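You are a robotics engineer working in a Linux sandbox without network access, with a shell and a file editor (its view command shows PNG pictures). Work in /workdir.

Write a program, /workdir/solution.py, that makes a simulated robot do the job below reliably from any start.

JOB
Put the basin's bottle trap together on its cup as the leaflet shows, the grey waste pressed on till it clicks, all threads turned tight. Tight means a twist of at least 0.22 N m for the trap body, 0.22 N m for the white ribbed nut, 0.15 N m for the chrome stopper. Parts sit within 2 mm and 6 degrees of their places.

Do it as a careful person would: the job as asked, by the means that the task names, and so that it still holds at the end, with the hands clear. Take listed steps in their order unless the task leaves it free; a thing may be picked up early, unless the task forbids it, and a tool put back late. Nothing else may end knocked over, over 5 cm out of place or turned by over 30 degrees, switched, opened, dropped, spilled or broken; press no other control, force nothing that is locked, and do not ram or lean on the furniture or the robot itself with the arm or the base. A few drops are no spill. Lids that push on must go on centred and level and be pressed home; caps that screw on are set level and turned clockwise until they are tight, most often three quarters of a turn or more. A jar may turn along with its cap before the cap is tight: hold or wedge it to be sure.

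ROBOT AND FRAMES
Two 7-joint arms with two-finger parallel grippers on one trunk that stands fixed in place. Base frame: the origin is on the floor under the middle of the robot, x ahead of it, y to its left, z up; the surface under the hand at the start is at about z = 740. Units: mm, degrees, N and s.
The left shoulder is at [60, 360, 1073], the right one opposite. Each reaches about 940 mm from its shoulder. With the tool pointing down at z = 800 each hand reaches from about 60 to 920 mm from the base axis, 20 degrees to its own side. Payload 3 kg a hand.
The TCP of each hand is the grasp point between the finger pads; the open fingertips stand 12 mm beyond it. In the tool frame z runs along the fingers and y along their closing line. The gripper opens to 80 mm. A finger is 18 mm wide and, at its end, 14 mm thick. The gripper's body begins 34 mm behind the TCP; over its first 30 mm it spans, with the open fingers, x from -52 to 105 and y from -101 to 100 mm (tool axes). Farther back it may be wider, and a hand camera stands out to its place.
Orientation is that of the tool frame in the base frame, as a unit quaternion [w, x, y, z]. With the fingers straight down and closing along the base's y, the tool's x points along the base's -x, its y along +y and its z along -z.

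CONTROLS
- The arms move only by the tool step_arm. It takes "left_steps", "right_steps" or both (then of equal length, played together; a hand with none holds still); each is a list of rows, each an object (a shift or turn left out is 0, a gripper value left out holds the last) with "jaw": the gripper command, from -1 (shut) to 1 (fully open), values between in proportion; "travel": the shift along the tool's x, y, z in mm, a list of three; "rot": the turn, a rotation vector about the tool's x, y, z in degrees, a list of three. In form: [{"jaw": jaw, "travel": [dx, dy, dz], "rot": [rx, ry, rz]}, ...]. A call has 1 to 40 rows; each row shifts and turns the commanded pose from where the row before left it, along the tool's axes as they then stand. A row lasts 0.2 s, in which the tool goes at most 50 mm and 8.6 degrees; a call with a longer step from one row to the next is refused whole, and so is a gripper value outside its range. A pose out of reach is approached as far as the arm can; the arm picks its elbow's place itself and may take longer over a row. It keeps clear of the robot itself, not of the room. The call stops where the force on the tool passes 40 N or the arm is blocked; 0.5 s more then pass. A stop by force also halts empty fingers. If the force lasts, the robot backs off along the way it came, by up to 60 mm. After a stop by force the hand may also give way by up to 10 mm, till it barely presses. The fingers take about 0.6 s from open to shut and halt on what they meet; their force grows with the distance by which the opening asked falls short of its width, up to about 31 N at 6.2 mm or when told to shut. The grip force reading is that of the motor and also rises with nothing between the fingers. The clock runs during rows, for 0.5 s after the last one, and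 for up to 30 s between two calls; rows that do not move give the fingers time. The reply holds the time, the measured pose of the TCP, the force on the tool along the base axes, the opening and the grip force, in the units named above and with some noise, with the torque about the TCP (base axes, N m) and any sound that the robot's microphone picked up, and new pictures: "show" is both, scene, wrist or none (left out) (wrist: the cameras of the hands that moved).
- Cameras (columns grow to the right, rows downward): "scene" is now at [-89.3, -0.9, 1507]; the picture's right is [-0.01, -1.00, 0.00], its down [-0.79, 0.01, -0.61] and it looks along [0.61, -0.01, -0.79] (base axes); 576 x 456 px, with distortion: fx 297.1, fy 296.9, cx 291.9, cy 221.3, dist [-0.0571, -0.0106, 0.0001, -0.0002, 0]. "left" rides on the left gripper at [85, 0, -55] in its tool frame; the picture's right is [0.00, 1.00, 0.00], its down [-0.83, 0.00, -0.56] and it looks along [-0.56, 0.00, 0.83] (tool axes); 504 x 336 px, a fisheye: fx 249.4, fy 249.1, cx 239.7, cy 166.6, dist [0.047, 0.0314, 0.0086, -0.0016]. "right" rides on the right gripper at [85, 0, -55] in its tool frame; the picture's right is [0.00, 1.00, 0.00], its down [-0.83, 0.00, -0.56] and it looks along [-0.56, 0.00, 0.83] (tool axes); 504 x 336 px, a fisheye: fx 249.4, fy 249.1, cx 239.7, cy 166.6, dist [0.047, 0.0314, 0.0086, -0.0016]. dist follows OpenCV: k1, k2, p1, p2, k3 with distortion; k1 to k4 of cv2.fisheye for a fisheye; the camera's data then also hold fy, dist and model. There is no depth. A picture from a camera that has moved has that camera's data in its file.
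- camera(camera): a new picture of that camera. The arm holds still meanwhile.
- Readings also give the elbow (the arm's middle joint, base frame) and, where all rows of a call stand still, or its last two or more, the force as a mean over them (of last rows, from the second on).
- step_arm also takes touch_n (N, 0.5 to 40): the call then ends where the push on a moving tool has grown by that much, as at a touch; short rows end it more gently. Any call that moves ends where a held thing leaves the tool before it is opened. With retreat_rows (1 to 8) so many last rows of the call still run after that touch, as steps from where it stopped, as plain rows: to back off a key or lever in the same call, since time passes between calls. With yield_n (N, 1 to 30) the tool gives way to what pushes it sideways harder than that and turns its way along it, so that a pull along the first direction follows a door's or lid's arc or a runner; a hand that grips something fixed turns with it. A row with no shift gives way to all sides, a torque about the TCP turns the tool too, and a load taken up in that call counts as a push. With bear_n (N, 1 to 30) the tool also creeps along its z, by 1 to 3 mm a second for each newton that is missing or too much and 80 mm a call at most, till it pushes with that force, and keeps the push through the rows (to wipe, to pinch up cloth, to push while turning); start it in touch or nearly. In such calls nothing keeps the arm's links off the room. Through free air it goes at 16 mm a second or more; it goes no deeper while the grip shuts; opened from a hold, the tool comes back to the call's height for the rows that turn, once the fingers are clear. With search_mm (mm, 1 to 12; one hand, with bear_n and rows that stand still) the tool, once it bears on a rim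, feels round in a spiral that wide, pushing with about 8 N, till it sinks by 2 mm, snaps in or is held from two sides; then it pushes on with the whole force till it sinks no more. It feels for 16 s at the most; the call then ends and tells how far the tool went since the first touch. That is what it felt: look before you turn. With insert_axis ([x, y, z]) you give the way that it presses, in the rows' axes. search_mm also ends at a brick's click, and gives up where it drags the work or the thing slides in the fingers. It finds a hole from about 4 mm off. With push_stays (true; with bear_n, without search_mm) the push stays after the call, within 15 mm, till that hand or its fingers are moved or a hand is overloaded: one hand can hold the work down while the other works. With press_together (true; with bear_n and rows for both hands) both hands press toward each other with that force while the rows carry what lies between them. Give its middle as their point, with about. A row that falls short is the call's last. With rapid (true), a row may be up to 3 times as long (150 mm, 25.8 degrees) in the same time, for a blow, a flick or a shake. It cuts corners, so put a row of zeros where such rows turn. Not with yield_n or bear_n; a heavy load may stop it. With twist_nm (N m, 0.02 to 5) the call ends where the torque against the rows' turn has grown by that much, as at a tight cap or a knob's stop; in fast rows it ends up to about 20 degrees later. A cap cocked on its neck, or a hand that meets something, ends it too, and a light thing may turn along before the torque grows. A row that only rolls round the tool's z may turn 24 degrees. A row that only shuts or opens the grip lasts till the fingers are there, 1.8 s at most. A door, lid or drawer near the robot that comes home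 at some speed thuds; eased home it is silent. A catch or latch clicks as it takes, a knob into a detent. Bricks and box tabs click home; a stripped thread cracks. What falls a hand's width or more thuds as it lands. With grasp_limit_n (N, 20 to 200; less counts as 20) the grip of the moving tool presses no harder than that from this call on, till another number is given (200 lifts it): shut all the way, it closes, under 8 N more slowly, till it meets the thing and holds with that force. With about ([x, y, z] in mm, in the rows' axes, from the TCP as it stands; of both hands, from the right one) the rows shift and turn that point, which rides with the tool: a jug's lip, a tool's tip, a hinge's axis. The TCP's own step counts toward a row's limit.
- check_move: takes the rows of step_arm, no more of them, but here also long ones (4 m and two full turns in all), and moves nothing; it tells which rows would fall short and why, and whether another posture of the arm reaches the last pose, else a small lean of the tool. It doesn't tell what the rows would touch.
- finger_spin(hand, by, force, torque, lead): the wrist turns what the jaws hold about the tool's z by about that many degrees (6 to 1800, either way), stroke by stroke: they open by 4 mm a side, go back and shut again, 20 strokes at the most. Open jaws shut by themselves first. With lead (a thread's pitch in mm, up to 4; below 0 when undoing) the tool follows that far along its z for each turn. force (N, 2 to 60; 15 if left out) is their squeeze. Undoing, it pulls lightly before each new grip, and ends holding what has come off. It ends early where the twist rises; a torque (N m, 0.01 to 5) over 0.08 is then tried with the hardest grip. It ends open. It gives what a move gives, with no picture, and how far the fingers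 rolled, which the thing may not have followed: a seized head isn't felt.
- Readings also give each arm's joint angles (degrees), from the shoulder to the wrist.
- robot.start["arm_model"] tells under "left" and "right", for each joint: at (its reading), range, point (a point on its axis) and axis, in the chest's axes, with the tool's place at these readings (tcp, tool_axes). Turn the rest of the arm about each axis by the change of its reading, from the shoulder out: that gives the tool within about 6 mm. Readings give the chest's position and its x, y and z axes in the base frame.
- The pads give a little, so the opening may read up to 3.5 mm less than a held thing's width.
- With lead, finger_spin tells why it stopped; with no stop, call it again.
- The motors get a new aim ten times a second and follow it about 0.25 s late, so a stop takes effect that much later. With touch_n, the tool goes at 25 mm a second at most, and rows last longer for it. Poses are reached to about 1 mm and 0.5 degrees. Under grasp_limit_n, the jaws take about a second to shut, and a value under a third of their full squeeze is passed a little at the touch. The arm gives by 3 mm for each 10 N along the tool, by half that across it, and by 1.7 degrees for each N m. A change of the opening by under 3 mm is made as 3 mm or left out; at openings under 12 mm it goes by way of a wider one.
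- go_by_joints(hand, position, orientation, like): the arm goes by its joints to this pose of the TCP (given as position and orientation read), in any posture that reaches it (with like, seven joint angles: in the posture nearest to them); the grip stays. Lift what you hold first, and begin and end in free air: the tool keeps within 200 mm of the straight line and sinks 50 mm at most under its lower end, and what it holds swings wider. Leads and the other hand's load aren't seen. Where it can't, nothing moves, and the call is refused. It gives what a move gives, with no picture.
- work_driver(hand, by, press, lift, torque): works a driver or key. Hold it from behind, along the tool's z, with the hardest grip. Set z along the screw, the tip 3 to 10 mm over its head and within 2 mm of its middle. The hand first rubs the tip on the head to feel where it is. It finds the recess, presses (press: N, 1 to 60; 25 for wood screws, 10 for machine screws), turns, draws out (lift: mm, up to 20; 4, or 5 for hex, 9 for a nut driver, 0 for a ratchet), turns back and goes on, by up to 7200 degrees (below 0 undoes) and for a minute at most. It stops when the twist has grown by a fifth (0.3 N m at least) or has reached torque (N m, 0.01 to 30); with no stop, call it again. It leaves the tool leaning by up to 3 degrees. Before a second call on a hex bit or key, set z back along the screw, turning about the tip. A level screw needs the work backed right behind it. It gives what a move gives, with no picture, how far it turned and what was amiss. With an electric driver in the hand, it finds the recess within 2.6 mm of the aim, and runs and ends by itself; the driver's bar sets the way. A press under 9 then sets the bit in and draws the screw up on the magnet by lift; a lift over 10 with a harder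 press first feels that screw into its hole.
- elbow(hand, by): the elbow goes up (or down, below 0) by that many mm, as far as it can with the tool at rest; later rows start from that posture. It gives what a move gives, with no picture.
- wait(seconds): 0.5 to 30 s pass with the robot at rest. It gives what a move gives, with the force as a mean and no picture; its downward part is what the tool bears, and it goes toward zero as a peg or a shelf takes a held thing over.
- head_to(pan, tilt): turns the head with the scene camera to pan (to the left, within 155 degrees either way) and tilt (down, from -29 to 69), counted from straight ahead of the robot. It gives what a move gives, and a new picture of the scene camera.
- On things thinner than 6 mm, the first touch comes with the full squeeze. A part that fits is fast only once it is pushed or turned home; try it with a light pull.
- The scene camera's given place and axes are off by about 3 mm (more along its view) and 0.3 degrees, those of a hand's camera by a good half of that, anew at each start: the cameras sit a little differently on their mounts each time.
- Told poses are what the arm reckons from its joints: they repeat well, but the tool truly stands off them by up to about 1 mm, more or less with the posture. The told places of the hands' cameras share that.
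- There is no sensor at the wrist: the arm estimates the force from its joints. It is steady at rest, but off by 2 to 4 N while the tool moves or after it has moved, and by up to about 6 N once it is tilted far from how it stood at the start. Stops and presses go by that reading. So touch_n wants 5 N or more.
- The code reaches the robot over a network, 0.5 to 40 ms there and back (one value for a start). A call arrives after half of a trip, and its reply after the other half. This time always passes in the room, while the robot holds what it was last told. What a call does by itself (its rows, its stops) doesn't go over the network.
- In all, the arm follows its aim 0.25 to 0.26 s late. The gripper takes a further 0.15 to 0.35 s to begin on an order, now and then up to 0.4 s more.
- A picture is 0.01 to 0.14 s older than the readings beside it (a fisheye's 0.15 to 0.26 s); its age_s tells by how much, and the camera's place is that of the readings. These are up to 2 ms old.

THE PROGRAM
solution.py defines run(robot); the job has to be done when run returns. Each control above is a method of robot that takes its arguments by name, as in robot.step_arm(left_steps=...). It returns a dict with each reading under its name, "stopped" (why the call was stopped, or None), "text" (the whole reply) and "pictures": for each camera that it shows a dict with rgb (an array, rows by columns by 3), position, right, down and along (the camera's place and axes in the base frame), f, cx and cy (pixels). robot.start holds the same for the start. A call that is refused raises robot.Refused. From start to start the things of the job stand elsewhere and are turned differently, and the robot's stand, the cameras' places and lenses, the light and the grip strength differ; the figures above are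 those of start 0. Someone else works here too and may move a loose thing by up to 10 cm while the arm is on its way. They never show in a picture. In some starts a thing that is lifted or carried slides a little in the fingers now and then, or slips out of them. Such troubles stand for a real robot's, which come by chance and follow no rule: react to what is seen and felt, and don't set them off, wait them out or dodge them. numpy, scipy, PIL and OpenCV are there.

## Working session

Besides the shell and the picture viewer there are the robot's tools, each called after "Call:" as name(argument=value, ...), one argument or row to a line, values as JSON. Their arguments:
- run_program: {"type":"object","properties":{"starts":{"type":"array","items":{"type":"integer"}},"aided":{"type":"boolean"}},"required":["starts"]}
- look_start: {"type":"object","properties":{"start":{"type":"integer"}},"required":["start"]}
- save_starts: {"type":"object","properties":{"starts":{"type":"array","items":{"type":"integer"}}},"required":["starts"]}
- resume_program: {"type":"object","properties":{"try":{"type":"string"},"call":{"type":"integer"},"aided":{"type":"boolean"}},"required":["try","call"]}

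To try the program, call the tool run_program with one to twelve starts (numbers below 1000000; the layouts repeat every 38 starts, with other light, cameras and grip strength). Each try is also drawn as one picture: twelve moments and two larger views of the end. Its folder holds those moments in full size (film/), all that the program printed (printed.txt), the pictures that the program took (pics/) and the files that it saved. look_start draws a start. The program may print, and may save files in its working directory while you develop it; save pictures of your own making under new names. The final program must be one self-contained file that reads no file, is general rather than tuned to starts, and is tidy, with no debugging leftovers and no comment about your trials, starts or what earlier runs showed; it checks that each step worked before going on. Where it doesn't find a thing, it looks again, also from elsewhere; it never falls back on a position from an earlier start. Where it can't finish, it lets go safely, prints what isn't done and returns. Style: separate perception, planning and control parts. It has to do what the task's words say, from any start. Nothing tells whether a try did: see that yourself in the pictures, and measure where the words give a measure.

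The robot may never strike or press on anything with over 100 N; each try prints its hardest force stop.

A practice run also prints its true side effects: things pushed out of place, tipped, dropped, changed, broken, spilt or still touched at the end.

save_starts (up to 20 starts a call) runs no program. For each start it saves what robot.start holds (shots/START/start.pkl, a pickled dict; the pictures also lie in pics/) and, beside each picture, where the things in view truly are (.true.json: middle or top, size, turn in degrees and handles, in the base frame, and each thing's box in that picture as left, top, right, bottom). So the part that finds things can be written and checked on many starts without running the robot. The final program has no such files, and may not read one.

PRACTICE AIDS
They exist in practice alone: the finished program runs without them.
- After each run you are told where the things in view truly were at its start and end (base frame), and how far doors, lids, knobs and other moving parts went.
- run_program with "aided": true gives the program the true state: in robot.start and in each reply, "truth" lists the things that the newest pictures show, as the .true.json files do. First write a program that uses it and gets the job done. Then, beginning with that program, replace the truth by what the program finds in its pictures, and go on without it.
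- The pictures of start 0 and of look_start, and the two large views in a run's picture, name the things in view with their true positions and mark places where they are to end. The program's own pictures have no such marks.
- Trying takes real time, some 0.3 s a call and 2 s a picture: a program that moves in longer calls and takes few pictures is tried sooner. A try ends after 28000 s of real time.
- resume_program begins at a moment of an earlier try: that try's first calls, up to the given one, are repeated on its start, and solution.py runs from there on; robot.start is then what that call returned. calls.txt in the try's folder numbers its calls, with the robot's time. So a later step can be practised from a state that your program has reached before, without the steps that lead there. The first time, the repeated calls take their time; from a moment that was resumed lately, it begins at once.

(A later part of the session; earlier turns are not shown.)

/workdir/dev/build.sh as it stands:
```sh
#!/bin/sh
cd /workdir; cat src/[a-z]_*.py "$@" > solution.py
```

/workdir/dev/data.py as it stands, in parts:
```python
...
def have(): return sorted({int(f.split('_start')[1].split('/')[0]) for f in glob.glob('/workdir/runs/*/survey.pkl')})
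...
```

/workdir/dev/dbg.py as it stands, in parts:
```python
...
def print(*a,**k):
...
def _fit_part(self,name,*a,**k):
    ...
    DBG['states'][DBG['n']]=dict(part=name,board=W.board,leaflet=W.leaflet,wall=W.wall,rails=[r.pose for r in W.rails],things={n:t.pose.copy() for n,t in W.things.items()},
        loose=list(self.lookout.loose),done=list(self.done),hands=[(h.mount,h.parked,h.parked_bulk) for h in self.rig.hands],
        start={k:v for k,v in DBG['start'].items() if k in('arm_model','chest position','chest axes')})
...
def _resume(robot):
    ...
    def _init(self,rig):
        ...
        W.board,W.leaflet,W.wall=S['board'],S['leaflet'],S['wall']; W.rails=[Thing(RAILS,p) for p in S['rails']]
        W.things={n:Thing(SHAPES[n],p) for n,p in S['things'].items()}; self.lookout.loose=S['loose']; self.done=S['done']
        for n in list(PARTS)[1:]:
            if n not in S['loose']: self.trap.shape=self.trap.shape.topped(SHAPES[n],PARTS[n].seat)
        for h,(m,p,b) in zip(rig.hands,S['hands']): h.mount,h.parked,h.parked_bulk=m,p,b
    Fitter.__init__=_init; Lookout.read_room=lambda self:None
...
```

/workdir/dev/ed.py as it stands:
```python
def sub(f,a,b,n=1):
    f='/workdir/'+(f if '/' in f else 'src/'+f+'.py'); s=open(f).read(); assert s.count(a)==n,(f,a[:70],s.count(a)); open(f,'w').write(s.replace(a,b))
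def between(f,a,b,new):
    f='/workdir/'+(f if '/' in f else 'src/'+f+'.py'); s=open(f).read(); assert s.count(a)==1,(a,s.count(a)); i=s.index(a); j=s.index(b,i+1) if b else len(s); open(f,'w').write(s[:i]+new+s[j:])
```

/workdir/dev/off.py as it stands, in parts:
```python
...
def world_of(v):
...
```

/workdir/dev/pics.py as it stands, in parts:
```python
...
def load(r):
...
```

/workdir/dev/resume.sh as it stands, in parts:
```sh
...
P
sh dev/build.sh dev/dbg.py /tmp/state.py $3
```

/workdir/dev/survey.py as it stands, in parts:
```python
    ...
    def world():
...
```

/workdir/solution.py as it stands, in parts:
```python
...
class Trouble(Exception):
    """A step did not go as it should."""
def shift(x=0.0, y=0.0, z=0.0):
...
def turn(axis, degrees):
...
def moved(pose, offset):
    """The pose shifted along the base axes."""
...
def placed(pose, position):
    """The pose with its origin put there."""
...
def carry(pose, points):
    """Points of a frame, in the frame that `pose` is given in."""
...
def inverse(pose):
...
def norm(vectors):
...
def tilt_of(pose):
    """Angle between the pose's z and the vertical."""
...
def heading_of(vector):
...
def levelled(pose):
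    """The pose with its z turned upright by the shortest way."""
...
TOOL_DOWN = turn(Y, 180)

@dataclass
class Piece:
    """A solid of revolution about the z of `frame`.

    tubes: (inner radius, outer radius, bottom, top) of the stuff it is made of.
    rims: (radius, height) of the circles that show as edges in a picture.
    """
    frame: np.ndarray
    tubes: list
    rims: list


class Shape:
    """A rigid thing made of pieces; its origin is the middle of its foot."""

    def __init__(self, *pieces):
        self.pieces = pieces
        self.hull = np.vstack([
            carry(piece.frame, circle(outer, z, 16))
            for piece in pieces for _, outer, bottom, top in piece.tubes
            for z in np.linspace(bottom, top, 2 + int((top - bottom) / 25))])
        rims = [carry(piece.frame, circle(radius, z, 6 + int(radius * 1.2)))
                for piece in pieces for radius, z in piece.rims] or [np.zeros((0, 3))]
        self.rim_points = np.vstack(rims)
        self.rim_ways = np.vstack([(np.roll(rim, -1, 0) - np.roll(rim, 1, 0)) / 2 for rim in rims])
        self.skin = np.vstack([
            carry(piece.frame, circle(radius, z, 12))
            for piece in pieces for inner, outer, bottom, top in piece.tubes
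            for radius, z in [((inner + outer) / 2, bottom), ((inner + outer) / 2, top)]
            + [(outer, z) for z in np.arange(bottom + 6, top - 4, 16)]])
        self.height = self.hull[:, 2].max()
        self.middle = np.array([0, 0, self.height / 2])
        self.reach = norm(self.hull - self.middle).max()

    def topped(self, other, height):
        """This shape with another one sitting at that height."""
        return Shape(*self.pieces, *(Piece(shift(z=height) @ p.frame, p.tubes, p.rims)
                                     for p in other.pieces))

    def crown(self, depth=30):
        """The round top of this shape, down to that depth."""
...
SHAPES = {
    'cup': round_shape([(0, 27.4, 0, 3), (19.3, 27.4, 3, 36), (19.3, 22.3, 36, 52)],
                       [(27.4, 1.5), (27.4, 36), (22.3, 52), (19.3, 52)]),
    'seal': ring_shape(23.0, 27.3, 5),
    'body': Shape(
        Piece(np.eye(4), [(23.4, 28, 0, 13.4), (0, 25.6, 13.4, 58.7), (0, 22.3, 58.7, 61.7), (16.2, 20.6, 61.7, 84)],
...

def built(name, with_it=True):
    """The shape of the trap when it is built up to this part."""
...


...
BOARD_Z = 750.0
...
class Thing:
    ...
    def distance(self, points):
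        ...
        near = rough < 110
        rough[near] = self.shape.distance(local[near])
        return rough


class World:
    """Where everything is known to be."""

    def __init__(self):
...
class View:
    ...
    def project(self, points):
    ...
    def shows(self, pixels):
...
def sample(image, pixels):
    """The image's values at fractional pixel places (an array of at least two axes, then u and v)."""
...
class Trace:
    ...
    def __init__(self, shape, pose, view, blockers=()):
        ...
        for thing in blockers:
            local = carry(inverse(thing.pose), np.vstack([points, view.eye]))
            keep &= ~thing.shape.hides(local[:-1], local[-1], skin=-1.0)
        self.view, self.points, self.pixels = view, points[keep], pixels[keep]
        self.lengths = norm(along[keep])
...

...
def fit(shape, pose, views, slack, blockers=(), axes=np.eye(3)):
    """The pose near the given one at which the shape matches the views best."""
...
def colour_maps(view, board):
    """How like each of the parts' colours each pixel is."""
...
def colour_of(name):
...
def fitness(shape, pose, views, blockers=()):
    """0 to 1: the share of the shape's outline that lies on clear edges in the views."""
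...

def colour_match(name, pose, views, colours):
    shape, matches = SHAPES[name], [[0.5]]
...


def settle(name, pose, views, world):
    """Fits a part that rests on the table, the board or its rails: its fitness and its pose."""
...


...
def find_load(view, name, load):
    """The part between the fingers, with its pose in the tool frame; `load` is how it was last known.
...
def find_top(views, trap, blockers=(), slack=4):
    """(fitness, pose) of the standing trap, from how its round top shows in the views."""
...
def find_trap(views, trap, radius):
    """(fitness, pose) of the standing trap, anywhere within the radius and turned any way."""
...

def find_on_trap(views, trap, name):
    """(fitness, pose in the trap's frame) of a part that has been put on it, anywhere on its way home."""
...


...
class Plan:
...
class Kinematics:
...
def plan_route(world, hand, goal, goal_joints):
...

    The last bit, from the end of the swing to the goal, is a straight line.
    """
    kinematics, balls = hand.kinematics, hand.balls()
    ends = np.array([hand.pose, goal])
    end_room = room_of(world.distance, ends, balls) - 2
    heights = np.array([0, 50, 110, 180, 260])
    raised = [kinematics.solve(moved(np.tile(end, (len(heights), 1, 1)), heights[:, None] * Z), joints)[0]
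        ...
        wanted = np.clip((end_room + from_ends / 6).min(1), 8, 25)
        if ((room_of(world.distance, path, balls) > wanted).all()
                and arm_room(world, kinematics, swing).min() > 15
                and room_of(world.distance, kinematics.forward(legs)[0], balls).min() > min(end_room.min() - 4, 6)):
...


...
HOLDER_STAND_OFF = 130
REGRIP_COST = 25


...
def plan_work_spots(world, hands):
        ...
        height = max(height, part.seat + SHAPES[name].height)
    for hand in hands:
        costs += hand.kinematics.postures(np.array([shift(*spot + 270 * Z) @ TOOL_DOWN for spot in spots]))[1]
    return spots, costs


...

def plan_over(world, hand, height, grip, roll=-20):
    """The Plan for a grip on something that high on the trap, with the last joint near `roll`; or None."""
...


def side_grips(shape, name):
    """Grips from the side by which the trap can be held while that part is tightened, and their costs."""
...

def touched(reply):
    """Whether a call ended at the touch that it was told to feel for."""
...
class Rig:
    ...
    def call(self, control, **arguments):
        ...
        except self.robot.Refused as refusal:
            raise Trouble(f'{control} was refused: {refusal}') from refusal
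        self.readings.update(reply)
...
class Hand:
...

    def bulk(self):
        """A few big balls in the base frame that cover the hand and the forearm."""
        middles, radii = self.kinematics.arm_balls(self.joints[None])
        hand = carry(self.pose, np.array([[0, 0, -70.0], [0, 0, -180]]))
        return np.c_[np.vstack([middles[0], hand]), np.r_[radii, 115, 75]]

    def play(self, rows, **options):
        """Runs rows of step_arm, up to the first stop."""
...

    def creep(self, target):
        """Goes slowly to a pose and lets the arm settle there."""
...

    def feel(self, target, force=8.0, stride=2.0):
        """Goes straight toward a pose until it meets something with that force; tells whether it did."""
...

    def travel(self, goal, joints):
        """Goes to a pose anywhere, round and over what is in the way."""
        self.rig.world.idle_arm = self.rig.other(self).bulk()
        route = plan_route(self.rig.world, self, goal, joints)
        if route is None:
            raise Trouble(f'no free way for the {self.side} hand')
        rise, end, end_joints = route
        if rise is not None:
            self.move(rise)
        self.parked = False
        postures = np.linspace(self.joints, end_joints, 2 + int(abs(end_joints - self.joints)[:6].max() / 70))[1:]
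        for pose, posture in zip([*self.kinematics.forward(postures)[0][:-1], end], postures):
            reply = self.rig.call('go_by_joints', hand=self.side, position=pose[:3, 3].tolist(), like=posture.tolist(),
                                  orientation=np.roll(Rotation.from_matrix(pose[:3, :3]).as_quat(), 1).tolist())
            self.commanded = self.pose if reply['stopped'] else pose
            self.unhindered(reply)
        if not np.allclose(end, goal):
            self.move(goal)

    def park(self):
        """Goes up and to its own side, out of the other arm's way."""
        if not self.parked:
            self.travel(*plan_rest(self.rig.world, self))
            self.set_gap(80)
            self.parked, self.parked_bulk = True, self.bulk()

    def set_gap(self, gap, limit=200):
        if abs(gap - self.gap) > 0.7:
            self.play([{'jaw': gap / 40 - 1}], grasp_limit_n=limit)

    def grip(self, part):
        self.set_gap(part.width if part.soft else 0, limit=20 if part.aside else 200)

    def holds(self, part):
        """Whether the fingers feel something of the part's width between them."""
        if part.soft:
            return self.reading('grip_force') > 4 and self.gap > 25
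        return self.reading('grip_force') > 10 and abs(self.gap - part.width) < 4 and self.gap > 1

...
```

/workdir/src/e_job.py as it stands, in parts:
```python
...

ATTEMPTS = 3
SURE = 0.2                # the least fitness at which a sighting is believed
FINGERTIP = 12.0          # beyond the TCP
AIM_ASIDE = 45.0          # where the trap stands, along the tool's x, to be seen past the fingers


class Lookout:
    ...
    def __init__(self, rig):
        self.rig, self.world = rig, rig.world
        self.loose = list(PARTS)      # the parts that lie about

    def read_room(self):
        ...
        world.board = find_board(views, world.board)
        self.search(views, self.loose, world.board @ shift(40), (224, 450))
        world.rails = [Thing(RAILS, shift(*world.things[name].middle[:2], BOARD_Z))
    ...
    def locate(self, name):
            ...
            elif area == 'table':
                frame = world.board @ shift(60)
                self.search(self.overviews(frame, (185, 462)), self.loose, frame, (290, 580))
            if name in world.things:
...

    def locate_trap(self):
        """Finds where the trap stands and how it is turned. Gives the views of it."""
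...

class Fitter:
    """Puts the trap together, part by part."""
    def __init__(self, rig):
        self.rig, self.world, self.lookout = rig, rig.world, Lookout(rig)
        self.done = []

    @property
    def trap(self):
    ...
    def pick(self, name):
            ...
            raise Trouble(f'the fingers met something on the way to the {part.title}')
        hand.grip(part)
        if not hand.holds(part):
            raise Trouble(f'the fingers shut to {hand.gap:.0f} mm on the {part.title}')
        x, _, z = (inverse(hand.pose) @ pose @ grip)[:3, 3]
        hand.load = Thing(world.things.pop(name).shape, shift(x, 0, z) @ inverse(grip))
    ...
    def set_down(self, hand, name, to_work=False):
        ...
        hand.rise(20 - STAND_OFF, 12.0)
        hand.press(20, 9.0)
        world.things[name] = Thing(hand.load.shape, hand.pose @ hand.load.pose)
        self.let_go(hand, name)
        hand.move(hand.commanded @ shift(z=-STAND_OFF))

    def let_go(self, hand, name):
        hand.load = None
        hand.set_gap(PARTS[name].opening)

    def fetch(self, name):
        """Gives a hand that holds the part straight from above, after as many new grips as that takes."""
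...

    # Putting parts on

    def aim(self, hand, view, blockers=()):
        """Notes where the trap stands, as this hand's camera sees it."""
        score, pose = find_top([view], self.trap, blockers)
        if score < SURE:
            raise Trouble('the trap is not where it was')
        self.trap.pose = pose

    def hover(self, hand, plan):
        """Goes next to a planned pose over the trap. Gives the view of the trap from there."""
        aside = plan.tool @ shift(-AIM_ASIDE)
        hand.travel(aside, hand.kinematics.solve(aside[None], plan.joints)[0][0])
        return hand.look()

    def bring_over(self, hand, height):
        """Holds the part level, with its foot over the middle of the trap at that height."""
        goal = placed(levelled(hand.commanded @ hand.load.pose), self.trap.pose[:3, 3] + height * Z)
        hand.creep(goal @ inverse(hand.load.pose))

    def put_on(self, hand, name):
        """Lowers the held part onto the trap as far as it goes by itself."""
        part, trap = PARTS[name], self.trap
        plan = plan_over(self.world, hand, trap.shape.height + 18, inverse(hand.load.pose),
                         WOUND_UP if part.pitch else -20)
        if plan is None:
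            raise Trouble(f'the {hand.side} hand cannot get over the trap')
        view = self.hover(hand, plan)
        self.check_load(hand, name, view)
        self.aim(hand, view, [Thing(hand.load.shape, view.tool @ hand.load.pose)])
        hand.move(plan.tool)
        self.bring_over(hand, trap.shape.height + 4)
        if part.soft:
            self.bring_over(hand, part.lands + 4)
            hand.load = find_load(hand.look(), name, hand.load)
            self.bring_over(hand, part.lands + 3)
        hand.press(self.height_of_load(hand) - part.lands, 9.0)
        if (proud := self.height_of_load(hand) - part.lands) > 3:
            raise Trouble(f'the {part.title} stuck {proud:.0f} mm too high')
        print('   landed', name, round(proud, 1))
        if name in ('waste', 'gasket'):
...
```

View /workdir/v.png

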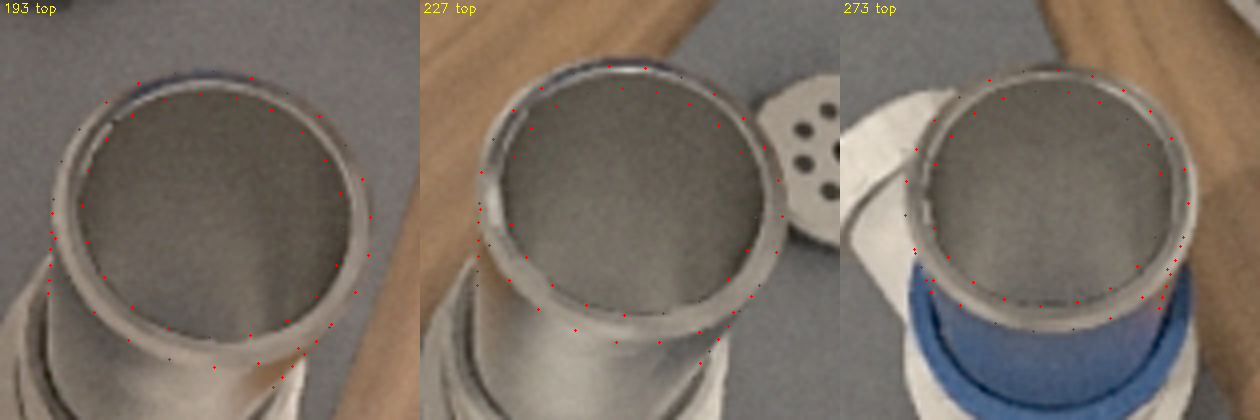

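```bash
cd /workdir && cp -r src /tmp/src_041 && PYTHONPATH=dev python - <<'E'
from ed import sub, between
# ---- geometry
between('a_geometry','@dataclass\nclass Part:','def built','''@dataclass
class Part:
    """How a part is handled. The first three heights are of its foot over the cup's; the others count from its foot."""
    title: str
    meets: float              # where it first meets the trap
    lands: float              # where it stops when it is put on
    seat: float               # where it sits in the end
    grip: float               # height of the TCP in a straight grip
    pivot: float              # height about which a slanted grip is turned
    width: float              # finger gap when it is held
    aside: float = 0.0        # how far off its axis a ring is gripped by its wall
    soft: bool = False        # it squashes between the fingers
    press: tuple = None       # finger gap and height of the face for pressing it down
    pitch: float = None       # of its thread
    tight: float = None       # the twist that it must have
    spare_handles: tuple = ()  # other round places by which it can be moved

    @property
    def opening(self):
        return 68.0 if self.soft else 16.0 if self.aside else self.width + 16

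    @property
    def ring(self):
        return self.soft or self.aside > 0


# In the leaflet's order.
PARTS = {
    'cup': Part('trap cup', 0, 0, 0, 30, 24, 53),
    'seal': Part('red seal', 52, 50.5, 36, 13.5, 4, 5, aside=24.2, press=(47, 5)),
    'body': Part('trap body', 52, 47, 41, 77, 73, 40.7, press=(24, 84), pitch=2.0, tight=0.22,
                 spare_handles=(shift(51, 0, 36.5) @ turn(Y, 90),)),
    'pipe': Part('chrome pipe', 125, 81, 81, 82, 76, 30.8, press=(14, 92), spare_handles=(shift(z=46),)),
    'washer': Part('blue washer', 173, 169, 125, 16, 7, 5.5, aside=17.5, press=(34.5, 9)),
    'nut': Part('white ribbed nut', 173, 122, 116, 26, 17, 50, press=(38, 22), pitch=2.0, tight=0.22),
    'waste': Part('grey waste', 173, 160, 155, 29, 27, 54.6, press=(43, 29)),
    'gasket': Part('black gasket', 188, 188, 184, 12.5, 4, 32, soft=True, press=(43, 6)),
    'strainer': Part('chrome strainer', 205, 186, 182, 16, 10, 55, press=(24, 12)),
    'stopper': Part('chrome stopper', 205, 202, 194, 22, 17, 35.2, press=(18, 22), pitch=1.25, tight=0.15),
}


''')
# ---- tracking
between('b_tracking','def find_on_trap',None,'''def find_on_trap(views, board, trap, name):
    """(score, pose in the trap's frame) of a part that has been put on it, anywhere on its way home."""
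    part, shape, blockers = PARTS[name], SHAPES[name], [trap]
    colours = {view: colour_maps(view, board) for view in views}

    def likeness(pose):
        return colour_match(name, pose, views, colours, blockers)

    levels = [trap.pose @ shift(z=height) for height in np.arange(part.seat, part.meets + 4, 4)]
    askew = [level @ turn(Z, heading) @ turn(Y, tilt)
             for level in levels for heading in steps(8) for tilt in (10, 20, 32) if part.ring]
    found = [(0.0, shift(z=part.seat))]
    for guess in levels + sorted(askew, key=likeness)[-6:]:
        pose = fit(shape, guess, views, (1, 1, 2.5, 4, 4, 0), blockers)
        local = inverse(trap.pose) @ pose
        if local[2, 3] > part.seat - 2.2:
            found.append((fitness(shape, pose, views, blockers) * (likeness(pose) if part.ring else 1), local))
    return max(found, key=lambda entry: entry[0])


def find_between_fingers(view, name, guess):
    """(fitness, pose) of an upright part on the trap, seen between the open fingers."""
    shape = SHAPES[name].crown(SHAPES[name].height)
    pose = fit(shape, guess, [view], (2, 2, 1.5, 0, 0, 0))
    return fitness(shape, pose, [view]), pose


def find_ring_slant(view, load, trap):
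    """How a ring that is held by its wall has been tipped by the trap: the lean of its axis, along the tool's axes."""
    pose = fit(load.shape, view.tool @ load.pose, [view], (0.5, 0.5, 2, 5, 5, 0), [trap], view.tool[:3, :3])
    pose = inverse(view.tool) @ pose
    print('   slant', (pose - load.pose)[:3, 3].round(1), np.degrees(pose - load.pose)[:2, 2].round(1))
    return np.degrees(pose - load.pose)[:3, 2]
''')
between('b_search','def colour_match','def settle','''def colour_match(name, pose, views, colours, blockers=()):
    """0 to 1: how well the views show the part's colour where it should be."""
    matches = [[0.5]]
    for view in views:
        skin = carry(pose, SHAPES[name].skin)
        for thing in (Thing(SHAPES[name], pose), *blockers):
            skin = skin[~thing.hides(skin, view.eye)]
        pixels = view.project(skin)
        if view.shows(pixels).any():
            matches.append(sample(colours[view][colour_of(name)], pixels[None, view.shows(pixels)])[0])
    return np.concatenate(matches).mean()


''')
sub('a_geometry','''        rough[near] = self.shape.distance(local[near])
        return rough
''','''        rough[near] = self.shape.distance(local[near])
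        return rough

    def hides(self, points, eye, skin=0.25):
        local = carry(inverse(self.pose), np.vstack([points, eye]))
        return self.shape.hides(local[:-1], local[-1], skin)
''')
sub('b_perception','''            local = carry(inverse(thing.pose), np.vstack([points, view.eye]))
            keep &= ~thing.shape.hides(local[:-1], local[-1], skin=-1.0)
''','''            keep &= ~thing.hides(points, view.eye, skin=-1.0)
''')
# ---- planning
sub('c_planning','''    The last bit, from the end of the swing to the goal, is a straight line.
    """
    kinematics, balls = hand.kinematics, hand.balls()
''','''    The last bit, from the end of the swing to the goal, is a straight line. A swing is fast, so it
    must not come down to a height at which something might stand unseen.
    """
    kinematics, balls = hand.kinematics, hand.balls()
    tallest = BOARD_Z + max([SHAPES['pipe'].height] + [thing.shape.height for thing in world.things.values()])
''')
sub('c_planning','''        if ((room_of(world.distance, path, balls) > wanted).all()
''','''        lowest = room_of(lambda points: points[..., 2], path, balls)
        if ((lowest > np.minimum(np.maximum.accumulate(lowest) - 25, tallest + 10)).all()
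                and (room_of(world.distance, path, balls) > wanted).all()
''')
sub('c_planning','heights = np.array([0, 50, 110, 180, 260])','heights = np.array([0, 40, 80, 130, 190, 260])')
sub('c_plans',"shift(*spot + 270 * Z) @ TOOL_DOWN","shift(*spot + [AIM_ASIDE, 0, 270]) @ TOOL_DOWN")
sub('c_plans',"        costs += hand.kinematics.postures(np.array([shift(*spot + [AIM_ASIDE, 0, 270]) @ TOOL_DOWN for spot in spots]))[1]","        costs += hand.kinematics.postures(farthest)[1]")
sub('c_plans',"    for hand in hands:\n        costs +=","    farthest = np.array([shift(*spot + [AIM_ASIDE, 0, 270]) @ TOOL_DOWN for spot in spots])\n    for hand in hands:\n        costs +=")
sub('c_plans',"REGRIP_COST = 25\n","AIM_ASIDE = 45                # where the trap stands, along the tool's x, to be seen past the fingers\nREGRIP_COST = 25\n")
between('c_plans','def plan_over','def side_grips','''def plan_over(world, hand, height, grip, roll=-20, headings=steps(24), aside=0):
    """The Plan for a grip on something that high on the trap, with the last joint near `roll`; or None.

    The hand is to arrive that far `aside`, back along the tool's x.
    """
    kinematics = hand.kinematics
    tools = np.array([world.things['cup'].pose @ shift(z=height) @ turn(Z, heading) @ grip for heading in headings])
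    joints, costs = kinematics.postures(tools)
    waiting, reached = kinematics.solve(tools @ shift(-aside), joints)
    costs += np.where(reached, abs(joints[:, 6] - roll) / 60, np.inf) + crowding(world, tools, hand.balls(), but=['cup'])
    best = costs.argmin()
    return Plan(costs[best], tools[best], waiting[best]) if np.isfinite(costs[best]) else None


''')
# ---- control
sub('d_control','''            raise Trouble(f'{control} was refused: {refusal}') from refusal''','''            raise Refusal(f'{control} was refused: {refusal}') from refusal''')
sub('d_control','''def touched(reply):''','''class Refusal(Trouble):
    """The robot did not take a call."""


def touched(reply):''')
between('d_control','    def bulk(self):','    def play','''    def bulk(self):
        """Balls in the base frame that cover the hand and the forearm; a few big ones do for a parked hand."""
        middles, radii = self.kinematics.arm_balls(self.joints[None])
        balls = np.array([[0, 0, -70, 115.0], [0, 0, -180, 75]]) if self.parked else self.balls()
        return np.c_[np.vstack([middles[0], carry(self.pose, balls[:, :3])]), np.r_[radii, balls[:, 3]]]

''')
between('d_control','    def creep(self','    def feel','''    def align(self, target, within=0.2):
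        """Comes to a pose so that the foot of the load, or else the TCP, is exactly over its place.

        The joints stick a little, so the hand comes in the same way each time and aims off by what it missed.
        """
        foot = self.load.pose if self.load else np.eye(4)
        sideways = np.cross(Z, target[:3, 3] - self.kinematics.points[0])
        aim = target
        for attempt in range(8):
            self.move(moved(aim, 5 * sideways / norm(sideways) + 10 * Z), 12.0)
            self.go(self.rows_to(aim, 3.0) + [{}])
            miss = ((self.pose - target) @ foot)[:3, 3] * [1, 1, 0]
            if norm(miss) < within + 0.04 * attempt:
                break
            aim = moved(aim, -miss / min(attempt + 1, 2))
        print('   aligned', attempt, miss[:2].round(2), (aim - target)[:2, 3].round(1))

''')
between('d_control','    def travel(self','    def set_gap','''    def travel(self, goal, joints):
        """Goes to a pose anywhere; by way of its place of rest if the robot refuses the direct way."""
        try:
            self.swing(goal, joints)
        except Refusal:
            print('   refused')
            self.swing(*plan_rest(self.rig.world, self))
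            self.swing(goal, joints)

    def swing(self, goal, joints):
        """Goes to a pose by the joints, round and over what is in the way."""
        self.rig.world.idle_arm = self.rig.other(self).bulk()
        route = plan_route(self.rig.world, self, goal, joints)
        if route is None:
            raise Trouble(f'no free way for the {self.side} hand')
        rise, end, end_joints = route
        if rise is not None:
            self.move(rise)
        self.parked = False
        postures = np.linspace(self.joints, end_joints, 2 + int(abs(end_joints - self.joints)[:6].max() / 70))[1:]
        for pose, posture in zip([*self.kinematics.forward(postures)[0][:-1], end], postures):
            reply = self.rig.call('go_by_joints', hand=self.side, position=pose[:3, 3].tolist(), like=posture.tolist(),
                                  orientation=np.roll(Rotation.from_matrix(pose[:3, :3]).as_quat(), 1).tolist())
            self.commanded = self.pose if reply['stopped'] else pose
            self.unhindered(reply)
        if not np.allclose(end, goal):
            self.move(goal)

    def park(self):
        """Goes up and to its own side, out of the other arm's way."""
        if not self.parked:
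            self.swing(*plan_rest(self.rig.world, self))
            if self.load is None:
                self.set_gap(80)
            self.parked = True
            self.parked_bulk = self.bulk()

''')
sub('d_control','''    def holds(self, part):''','''    def let_go(self, part):
        self.load = None
        self.set_gap(min(max(part.opening, self.gap + 11), 80))

    def holds(self, part):''')
E
python - <<'E'
s=open('/workdir/src/e_job.py').read()
head=s[:s.index('    # Putting parts on')]
head=head.replace("AIM_ASIDE = 45.0          # where the trap stands, along the tool's x, to be seen past the fingers\n","")
head=head.replace("        self.loose = list(PARTS)      # the parts that lie about\n","")
head=head.replace("self.search(views, self.loose, world.board","self.search(views, list(PARTS), world.board")
head=head.replace("""                frame = world.board @ shift(60)
                self.search(self.overviews(frame, (185, 462)), self.loose, frame, (290, 580))""","""                frame, loose = world.board @ shift(60), list(PARTS)[list(PARTS).index(name):]
                self.search(self.overviews(frame, (185, 462)), loose, frame, (290, 580))""")
i=head.index('    def locate_trap'); j=head.index('class Fitter')
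head=head[:i]+'''    def locate_trap(self, shape):
        """Finds where the trap stands and how it is turned, going by that shape. Gives the views of it."""
        trap = self.world.things['cup']
        for radius, distance in ((14, 150), (112, 250), (14, 150)):
            height = trap.shape.height
            views = self.rig.look_round(trap.middle + height / 5 * Z, distance + height / 3, (45, 55))
            score, pose = find_trap(views, Thing(shape, trap.pose), radius)
            if score > SURE:
                trap.pose = pose
                if radius < 20:
                    return views
        raise Trouble('the trap is not standing where it can be seen')

    def inspect(self, name):
        """The pose in which a part sits on the trap, in the trap's frame; None if it is not on it."""
        trap, below = self.world.things['cup'], built(name, False)
        views = self.locate_trap(built(name) if name == 'body' else below)
        score, pose = find_on_trap(views, self.world.board, Thing(below, trap.pose), name)
        print('   inspect', name, round(score, 2), (pose[:3, 3] - PARTS[name].seat * Z).round(1), tilt_of(pose).round(1))
        if score < 0.3:
            trap.shape = below
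            return None
        trap.shape = below.topped(SHAPES[name], pose[2, 3] if pose[2, 3] > PARTS[name].seat + 2 else PARTS[name].seat)
        self.world.things.pop(name, None)
        return pose


'''+head[j:]
head=head.replace('''    def let_go(self, hand, name):
        hand.load = None
        hand.set_gap(PARTS[name].opening)

''','').replace("self.let_go(hand, name)","hand.let_go(PARTS[name])").replace("hand.press(20, 9.0)","hand.press(30, 9.0)")
open('/workdir/src/e_job.py','w').write(head+'''    # Putting parts on

    def take_aim(self, hand, name):
        """Brings the held part over the trap, after a look at both from next to there."""
        trap = self.trap
        for _ in range(2):
            plan = plan_over(self.world, hand, trap.shape.height + 18, inverse(hand.load.pose),
                             WOUND_UP if PARTS[name].pitch else -20, aside=AIM_ASIDE)
            if plan is None:
                raise Trouble(f'the {hand.side} hand cannot get over the trap')
            hand.travel(plan.tool @ shift(-AIM_ASIDE), plan.joints)
            view = hand.look()
            self.check_load(hand, name, view)
            score, pose = find_top([view], trap, [Thing(hand.load.shape, view.tool @ hand.load.pose)])
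            if score > SURE:
                trap.pose = pose
                return hand.move(plan.tool)
            self.lookout.locate_trap(trap.shape)
        raise Trouble('the top of the trap cannot be made out')

    def bring_over(self, hand, height, within=0.2):
        """Holds the part level, with its foot over the middle of the trap at that height."""
        goal = placed(levelled(hand.commanded @ hand.load.pose), self.trap.pose[:3, 3] + height * Z)
        hand.align(goal @ inverse(hand.load.pose) @ shift(*self.aim_off), within)

    def height_of_load(self, hand):
        return (hand.pose @ hand.load.pose - self.trap.pose)[2, 3]

    def lower(self, hand, name):
        """Lowers the held part onto the trap as far as it goes easily; tells whether it got past the trap's rim."""
        part = PARTS[name]
        if part.soft:
            self.bring_over(hand, part.meets + 4, within=2)
            hand.load = find_load(hand.look([{}] * 3), name, hand.load)
        self.bring_over(hand, part.meets + 2.5)
        hand.press(self.height_of_load(hand) - part.lands, 9.0)
        height = self.height_of_load(hand)
        print('   landed', name, round(height - part.lands, 1), (hand.pose @ hand.load.pose - self.trap.pose)[:2, 3].round(1))
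        if not part.aside:
            return part.soft or height < max(part.meets - 5, (part.meets + part.lands) / 2)
        slant = find_ring_slant(hand.look(), hand.load, self.trap)
        if norm(slant) > 3:
            self.aim_off -= 0.5 * slant / norm(slant)
        return norm(slant) <= 3

    def put_on(self, hand, name):
        """Leaves the held part on the trap, started in its thread or its fit."""
        part = PARTS[name]
        for _ in range(1 if part.ring else 3):
            self.take_aim(hand, name)
            if self.lower(hand, name):
                break
            hand.rise(self.trap.shape.height + 18 - self.height_of_load(hand), 4.0)
        else:
            raise Trouble(f'the {part.title} caught on the rim')
        if part.pitch:
            self.stroke(hand, part, min(STROKE, hand.joints[6] - RUN_OUT), 2.5)
        elif name in ('waste', 'gasket'):
            hand.press(part.lands - part.seat + 3, 18.0)
            print('   pushed', name, round(self.height_of_load(hand) - part.seat, 1))
        self.trap.shape = self.trap.shape.topped(SHAPES[name], self.height_of_load(hand))
        hand.let_go(part)
        hand.rise(STAND_OFF)

    def come_over(self, height, gap, **wishes):
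        """Gives an empty hand that stands centred over the trap, with its fingertips at that height."""
        hand, plan = self.rig.choose('get over the trap', lambda hand: plan_over(
            self.world, hand, height + FINGERTIP + 15, TOOL_DOWN, **wishes))
        hand.set_gap(gap)
        hand.travel(plan.tool, plan.joints)
        hand.align(moved(plan.tool, -15 * Z), within=0.5)
        return hand

    def press_down(self, name, pose, heading):
        """Presses a part down with the fingertips, on the two sides that lie along that heading.

        A ring that still stands over the rim is only pressed flush with it, which keeps it from tipping.
        """
        part = PARTS[name]
        gap, face = part.press
        top = carry(pose, SHAPES[name].hull)[:, 2].max()
        if part.ring and top > part.meets + 1.5:
            gap -= 10
        above = max(self.trap.shape.height, top) + 3
        hand = self.come_over(above, gap, headings=(heading - 90, heading + 90))
        start = hand.commanded
        hand.press(above - part.seat - face, 32.0)
        print('   press', name, gap, round(hand.pose[2, 3] - BOARD_Z - FINGERTIP - face - part.seat, 1))
        hand.move(moved(start, 10 * Z))

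    def take_off(self, name, pose):
        """Pinches a ring that hangs askew on the trap by its two level sides, and lays it on the board."""
        part, ring, heading = PARTS[name], Thing(SHAPES[name], self.trap.pose @ pose), heading_of(pose[:3, 2])
        hand = self.come_over(self.trap.shape.height + 15, 70, headings=(heading, heading + 180))
        hand.feel(placed(hand.commanded, ring.middle + (FINGERTIP - 2.5) * Z))
        hand.set_gap(part.width if part.soft else part.press[0])
        hand.load = Thing(ring.shape, inverse(hand.pose) @ ring.pose)
        self.trap.shape = built(name, False)
        hand.rise(STAND_OFF, 4.0)
        self.set_down(hand, name)

    def seat(self, name, pose):
        """Presses a part until it is seen to be home, or on its thread. Gives its pose there."""
        part = PARTS[name]
        for presses in range(7):
            if pose is None:
                raise Trouble(f'the {part.title} is not on the trap')
            level, height = tilt_of(pose) < 4.5, pose[2, 3]
            if level and (height < part.lands + 2 if part.pitch else presses and height < part.seat + 1.5):
                return pose
            hanging = part.ring and carry(pose, SHAPES[name].hull)[:, 2].max() > part.meets + 4
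            if hanging and (presses > 2 or tilt_of(pose) > 19):
                self.take_off(name, pose)
                break
            self.press_down(name, pose, heading_of(pose[:3, 2]) if tilt_of(pose) > 2 else 70 * presses)
            pose = self.lookout.inspect(name)
        raise Trouble(f'the {part.title} does not go home')

    # Threads

    def stroke(self, hand, part, degrees, give):
        """Turns the gripped part clockwise, leaning on it till the arm gives by so much, to keep the cup still."""
        hand.go([{'travel': [0, 0, give + part.pitch * degrees / 360]}, *hand.roll(degrees), {'travel': [0, 0, -give]}])

    def come_round(self, name, height, roll):
        """Gives a hand with its open fingers round a part that sits at that height on the trap."""
        part, trap = PARTS[name], self.trap
        hand = self.come_over(trap.shape.height + 4, part.opening, roll=roll)
        if hand.feel(moved(hand.commanded, (BOARD_Z + height + part.grip - hand.pose[2, 3]) * Z), 10.0, 3.0):
            raise Trouble(f'the fingers met something on the way to the {part.title}')
        return hand

    def take_hold(self, hand, part):
        hand.grip(part)
        if not hand.holds(part):
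            raise Trouble(f'the fingers shut to {hand.gap:.0f} mm on the {part.title}')

    def leave_trap(self, hand, part):
        hand.let_go(part)
        self.trap.pose = placed(self.trap.pose, [*hand.pose[:2, 3], BOARD_Z])
        hand.rise(STAND_OFF)

    def screw_down(self, name, height):
        """Runs a part down its thread, stroke by stroke, with the trap standing free."""
        part = PARTS[name]
        lead = part.pitch * STROKE / 360
        hand, due = self.come_round(name, height, WOUND_UP - 90), height
        while True:
            score, pose = find_between_fingers(hand.look(), name, shift(*hand.pose[:2, 3], BOARD_Z + height))
            if score < SURE:
                raise Trouble(f'the {part.title} is not between the fingers')
            height = pose[2, 3] - BOARD_Z
            print('   stroke', (pose - hand.pose)[:2, 3].round(1), round(height - part.seat, 1), round(due - part.seat, 1), round(score, 2))
            if due < part.seat - (1.2 if height < part.seat + 1.2 else 8):
                break
            upright = levelled(hand.commanded @ TOOL_DOWN) @ TOOL_DOWN
            hand.go(hand.rows_to(placed(upright, pose[:3, 3] + part.grip * Z), 10.0) + hand.roll(-90))
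            self.take_hold(hand, part)
            behind = height - max(due, part.seat)
            self.stroke(hand, part, STROKE, np.clip(3 * behind, 2.5, 8))
            hand.let_go(part)
            hand.go(hand.roll(90 - STROKE))
            due, height = due - lead, max(height - lead, part.seat)
        self.leave_trap(hand, part)

    def tighten(self, name):
        """Turns a part tight with one hand while the other holds the trap from the side."""
        part = PARTS[name]
        for _ in range(5):
            pose = self.seat(name, self.lookout.inspect(name))
            hand = self.come_round(name, pose[2, 3], -20)
            holder = self.rig.other(hand)
            self.world.idle_arm = None
            if hold := plan_hold(self.world, hand, holder, name):
                break
            self.take_hold(hand, part)
            self.stroke(hand, part, 80, 0)
            self.leave_trap(hand, part)
        else:
            raise Trouble('there is no room to hold the trap')
        roll, lift, plan = hold
        print('   hold', round(roll), lift, round(plan.cost, 1), (plan.tool[:3, 3] - self.trap.pose[:3, 3]).round(), plan.tool[:3, 2].round(2))
        hand.go(hand.roll(roll))
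        self.take_hold(hand, part)
        stand_off = plan.tool @ shift(z=-HOLDER_STAND_OFF)
        holder.travel(stand_off, plan.joints)
        hand.rise(lift, 10.0)
        holder.move(plan.tool @ shift(z=-50))
        if holder.feel(plan.tool, 10.0, 4.0):
            raise Trouble('the holding hand met something on its way')
        holder.set_gap(0)
        self.twist(hand, holder, part)
        holder.set_gap(80)
        holder.move(stand_off)
        if lift:
            hand.rise(8 - lift, 10.0)
            hand.press(12, 8.0)
        self.leave_trap(hand, part)
        holder.park()

    def twist(self, hand, holder, part):
        """Turns the gripped part in small steps until the hands feel well over the twist that it must have."""
        def felt():
            return np.array([hand.reading('ft_torque')[2], -holder.reading('ft_torque')[2]])

        for _ in range(16):
            hand.go([{}] * 3)
            idle, twists = felt(), [np.zeros(2)]
            for _ in range(TIGHTENING_TURN // 3):
                hand.go(hand.roll(3, stride=1) + [{}] * 3)
                twists.append(felt() - idle)
                if min(np.mean(twists[-2:], 1)) > 2.1 * part.tight:
                    print('   twists', *np.round(twists, 2).T)
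                    return
            print('   twists', *np.round(twists, 2).T)
            hand.let_go(part)
            hand.go(hand.roll(-TIGHTENING_TURN))
            self.take_hold(hand, part)
        raise Trouble(f'the {part.title} does not get tight')

    # The whole

    def fit_part(self, name, anew):
        """Takes a part from where it lies to its place; `anew` tells that it may be on the trap already."""
        if name == 'cup':
            return self.set_down(self.fetch(name), name, to_work=True)
        if not anew or (pose := self.lookout.inspect(name)) is None:
            self.put_on(self.fetch(name), name)
            pose = self.lookout.inspect(name)
        pose = self.seat(name, pose)
        if PARTS[name].pitch:
            self.screw_down(name, pose[2, 3])
            self.tighten(name)
            self.seat(name, self.lookout.inspect(name))

    def free_hand(self, hand, name):
        """After a mishap: leaves a hand empty and clear, with what it held resting on the trap or the board."""
        part, trap = PARTS[name], self.world.things.get('cup') if name != 'cup' else None
        pose, gripping = hand.pose @ (hand.load.pose if hand.load else np.eye(4)), hand.holds(part)
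        offset = (pose - trap.pose)[:3, 3] if trap else np.full(3, np.inf)
        at_trap = norm(offset[:2]) < 12 and offset[2] < part.meets - 5
        if hand.load and gripping and not at_trap:
            hand.rise(min(max(1040 - hand.pose[2, 3], 0), STAND_OFF), 6.0)
            return self.set_down(hand, name)
        if hand.load and not at_trap:
            self.world.things[name] = Thing(hand.load.shape, shift(*pose[:2, 3], BOARD_Z))
        elif gripping and lean_of(hand.pose) < 10:
            hand.press(150, 12.0)
        hand.load = None
        sideways = lean_of(hand.pose) > 65
        hand.set_gap(80 if sideways else min(hand.gap + 12, 80))
        if hand.pose[2, 3] < 1020:
            hand.feel(hand.commanded @ shift(z=-HOLDER_STAND_OFF if sideways else -STAND_OFF), 15.0, 5.0)

    def free_hands(self, name):
        for hand in sorted(self.rig.hands, key=lambda hand: -lean_of(hand.pose)):
            if hand.load or not hand.parked:
                self.free_hand(hand, name)

    def finish_part(self, name):
        """Fits a part, trying anew after each mishap."""
        self.aim_off = np.zeros(3)
        for attempt in range(ATTEMPTS):
            try:
                if attempt:
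                    self.free_hands(name)
                return self.fit_part(name, attempt > 0)
            except Trouble as trouble:
                print(f'While fitting the {PARTS[name].title}: {trouble}.')
        raise Trouble(f'the {PARTS[name].title} could not be fitted')

    def work(self):
        self.lookout.read_room()
        for name in PARTS:
            self.finish_part(name)
            self.done.append(name)
        for hand in self.rig.hands:
            hand.park()


def run(robot):
    fitter = Fitter(Rig(robot))
    try:
        fitter.work()
    except Trouble as trouble:
        print('Trouble', trouble)
''')
E
PYTHONPATH=dev python - <<'E'
from ed import sub, between
sub('e_job',"        self.done = []\n","        self.done = []\n        self.aim_off = np.zeros(3)    # along the tool's axes, learnt from where a ring has caught on the rim\n")
sub('e_job','''        hand.grip(part)
        if not hand.holds(part):
            raise Trouble(f'the fingers shut to {hand.gap:.0f} mm on the {part.title}')
        x, _, z''','''        self.take_hold(hand, part)
        x, _, z''')
sub('e_job','ATTEMPTS = 3','ATTEMPTS = 4')
sub('dev/dbg.py',"loose=list(self.lookout.loose),","")
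sub('dev/dbg.py'," self.lookout.loose=S['loose'];","")
between('dev/dbg.py',"        for n in list(PARTS)[1:]:","        for h,(m,p,b)","        if S['part']!='cup': self.trap.shape=built(S['part'],False)\n")
E
sh dev/build.sh dev/dbg.py; python -m pyflakes solution.py 2>&1 | head
export OMP_NUM_THREADS=1 OPENBLAS_NUM_THREADS=1; cat > dev/t_inspect.py <<'E'
exec(open('dev/off.py').read())
N=list(PARTS)
for r in sys.argv[1:]:
    V=views(r); L=[v for v in V.values() if 'locate_trap' in v.d['tag']]
    for a,b in zip(L[::2],L[1::2]):
        n=b.d['part']; W=world_of(b); t0=time.time()
        s0,P=find_trap([a,b],Thing(built(n,n=='body'),W.things['cup'].pose),14)
        s,p=find_on_trap([a,b],W.board,Thing(built(n,False),P),n); t=b.d['truth'].get(n,{}); dt=time.time()-t0
        nx=N[min(N.index(n)+1,9)]; s2,p2=find_on_trap([a,b],W.board,Thing(built(n),P),nx)
        print(r[4:],b.n,n,f'{s0:.2f} {s:.2f} dz{p[2,3]-PARTS[n].seat:.1f} t{tilt_of(p):.0f} | true dz{np.mean(t.get("foot_top_z",0))-750-SHAPES[n].height/2-PARTS[n].seat:.1f} t{t.get("tilt")} | absent {nx} {s2:.2f} {dt:.1f}s')
E
python dev/t_inspect.py 041_start0 041_start7 040_start18 041_start12 | head -19
```

```text
python3.13: No module named pyflakes
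start0 65 seal 0.73 0.61 dz0.6 t2 | true dz0.0 t0 | absent body 0.20 0.4s
start0 126 body 0.68 0.70 dz-0.8 t0 | true dz0.0 t0 | absent pipe 0.43 0.5s
start0 177 pipe 0.55 0.78 dz0.1 t0 | true dz0.0 t0 | absent washer 0.02 0.5s
start0 206 washer 0.57 0.75 dz42.2 t25 | true dz41.5 t24 | absent nut 0.35 0.9s
start7 65 seal 0.55 0.72 dz10.9 t2 | true dz13.0 t2 | absent body 0.16 0.3s
start7 72 seal 0.56 0.74 dz10.7 t2 | true dz13.0 t2 | absent body 0.18 0.4s
start7 79 seal 0.50 0.36 dz-2.2 t5 | true dz0.0 t0 | absent body 0.15 0.3s
start7 141 body 0.61 0.62 dz-0.8 t0 | true dz0.0 t0 | absent pipe 0.22 0.5s
start12 68 seal 0.67 0.42 dz6.6 t10 | true dz5.5 t12 | absent body 0.20 0.4s
start12 133 body 0.50 0.69 dz2.3 t0 | true dz4.0 t0 | absent pipe 0.28 0.5s
start12 195 pipe 0.48 0.69 dz2.5 t0 | true dz3.0 t0 | absent washer 0.02 0.5s
start12 202 pipe 0.54 0.79 dz2.6 t1 | true dz3.0 t0 | absent washer 0.02 0.5s
start12 209 pipe 0.49 0.72 dz2.6 t0 | true dz3.0 t0 | absent washer 0.02 0.5s
start12 240 washer 0.50 0.59 dz3.0 t4 | true dz3.0 t0 | absent nut 0.38 0.9s
start12 247 washer 0.51 0.64 dz2.8 t1 | true dz3.0 t0 | absent nut 0.30 0.8s
start12 254 washer 0.47 0.62 dz3.3 t3 | true dz3.0 t0 | absent nut 0.34 0.8s
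```

```bash
cd /workdir && PYTHONPATH=dev python - <<'E'
from ed import sub, between
sub('b_tracking',"""            found.append((fitness(shape, pose, views, blockers) * (likeness(pose) if part.ring else 1), local))""",
"""            belief = np.sqrt(likeness(pose)) if part.ring else 1
            found.append((belief * fitness(shape.crown(), pose, views, blockers), local))""")
sub('e_job',"if score < 0.3:","if score < 0.4:")
sub('e_job',"""            return self.set_down(self.fetch(name), name, to_work=True)
""","""            self.set_down(self.fetch(name), name, to_work=True)
            self.trap.pose = shift(*self.trap.pose[:2, 3], BOARD_Z)
            self.lookout.locate_trap(self.trap.shape)
            return
""")
E
sh dev/build.sh dev/dbg.py; export OMP_NUM_THREADS=1 OPENBLAS_NUM_THREADS=1; python dev/t_inspect.py 041_start0 041_start12 | head -7; python - <<'E'
import ast,builtins
src=open('/workdir/solution.py').read(); t=ast.parse(src)
names={n.id for n in ast.walk(t) if isinstance(n,ast.Name) and isinstance(n.ctx,ast.Store)}|{n.name for n in ast.walk(t) if isinstance(n,(ast.FunctionDef,ast.ClassDef,ast.ExceptHandler))}|{a.arg for a in ast.walk(t) if isinstance(a,ast.arg)}|{(a.asname or a.name) for a in ast.walk(t) if isinstance(a,ast.alias)}
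print({n.id for n in ast.walk(t) if isinstance(n,ast.Name)}-names-set(dir(builtins)))
E
```

```text
start0 65 seal 0.73 0.66 dz0.6 t2 | true dz0.0 t0 | absent body 0.18 0.4s
start0 126 body 0.68 0.70 dz-0.8 t0 | true dz0.0 t0 | absent pipe 0.46 0.5s
start0 177 pipe 0.55 0.79 dz0.1 t0 | true dz0.0 t0 | absent washer 0.07 0.5s
start0 206 washer 0.57 0.76 dz42.2 t25 | true dz41.5 t24 | absent nut 0.35 0.9s
start12 68 seal 0.67 0.50 dz6.2 t11 | true dz5.5 t12 | absent body 0.20 0.4s
start12 133 body 0.50 0.68 dz2.3 t0 | true dz4.0 t0 | absent pipe 0.29 0.5s
start12 195 pipe 0.48 0.69 dz2.5 t0 | true dz3.0 t0 | absent washer 0.09 0.5s
{'STATE'}
```

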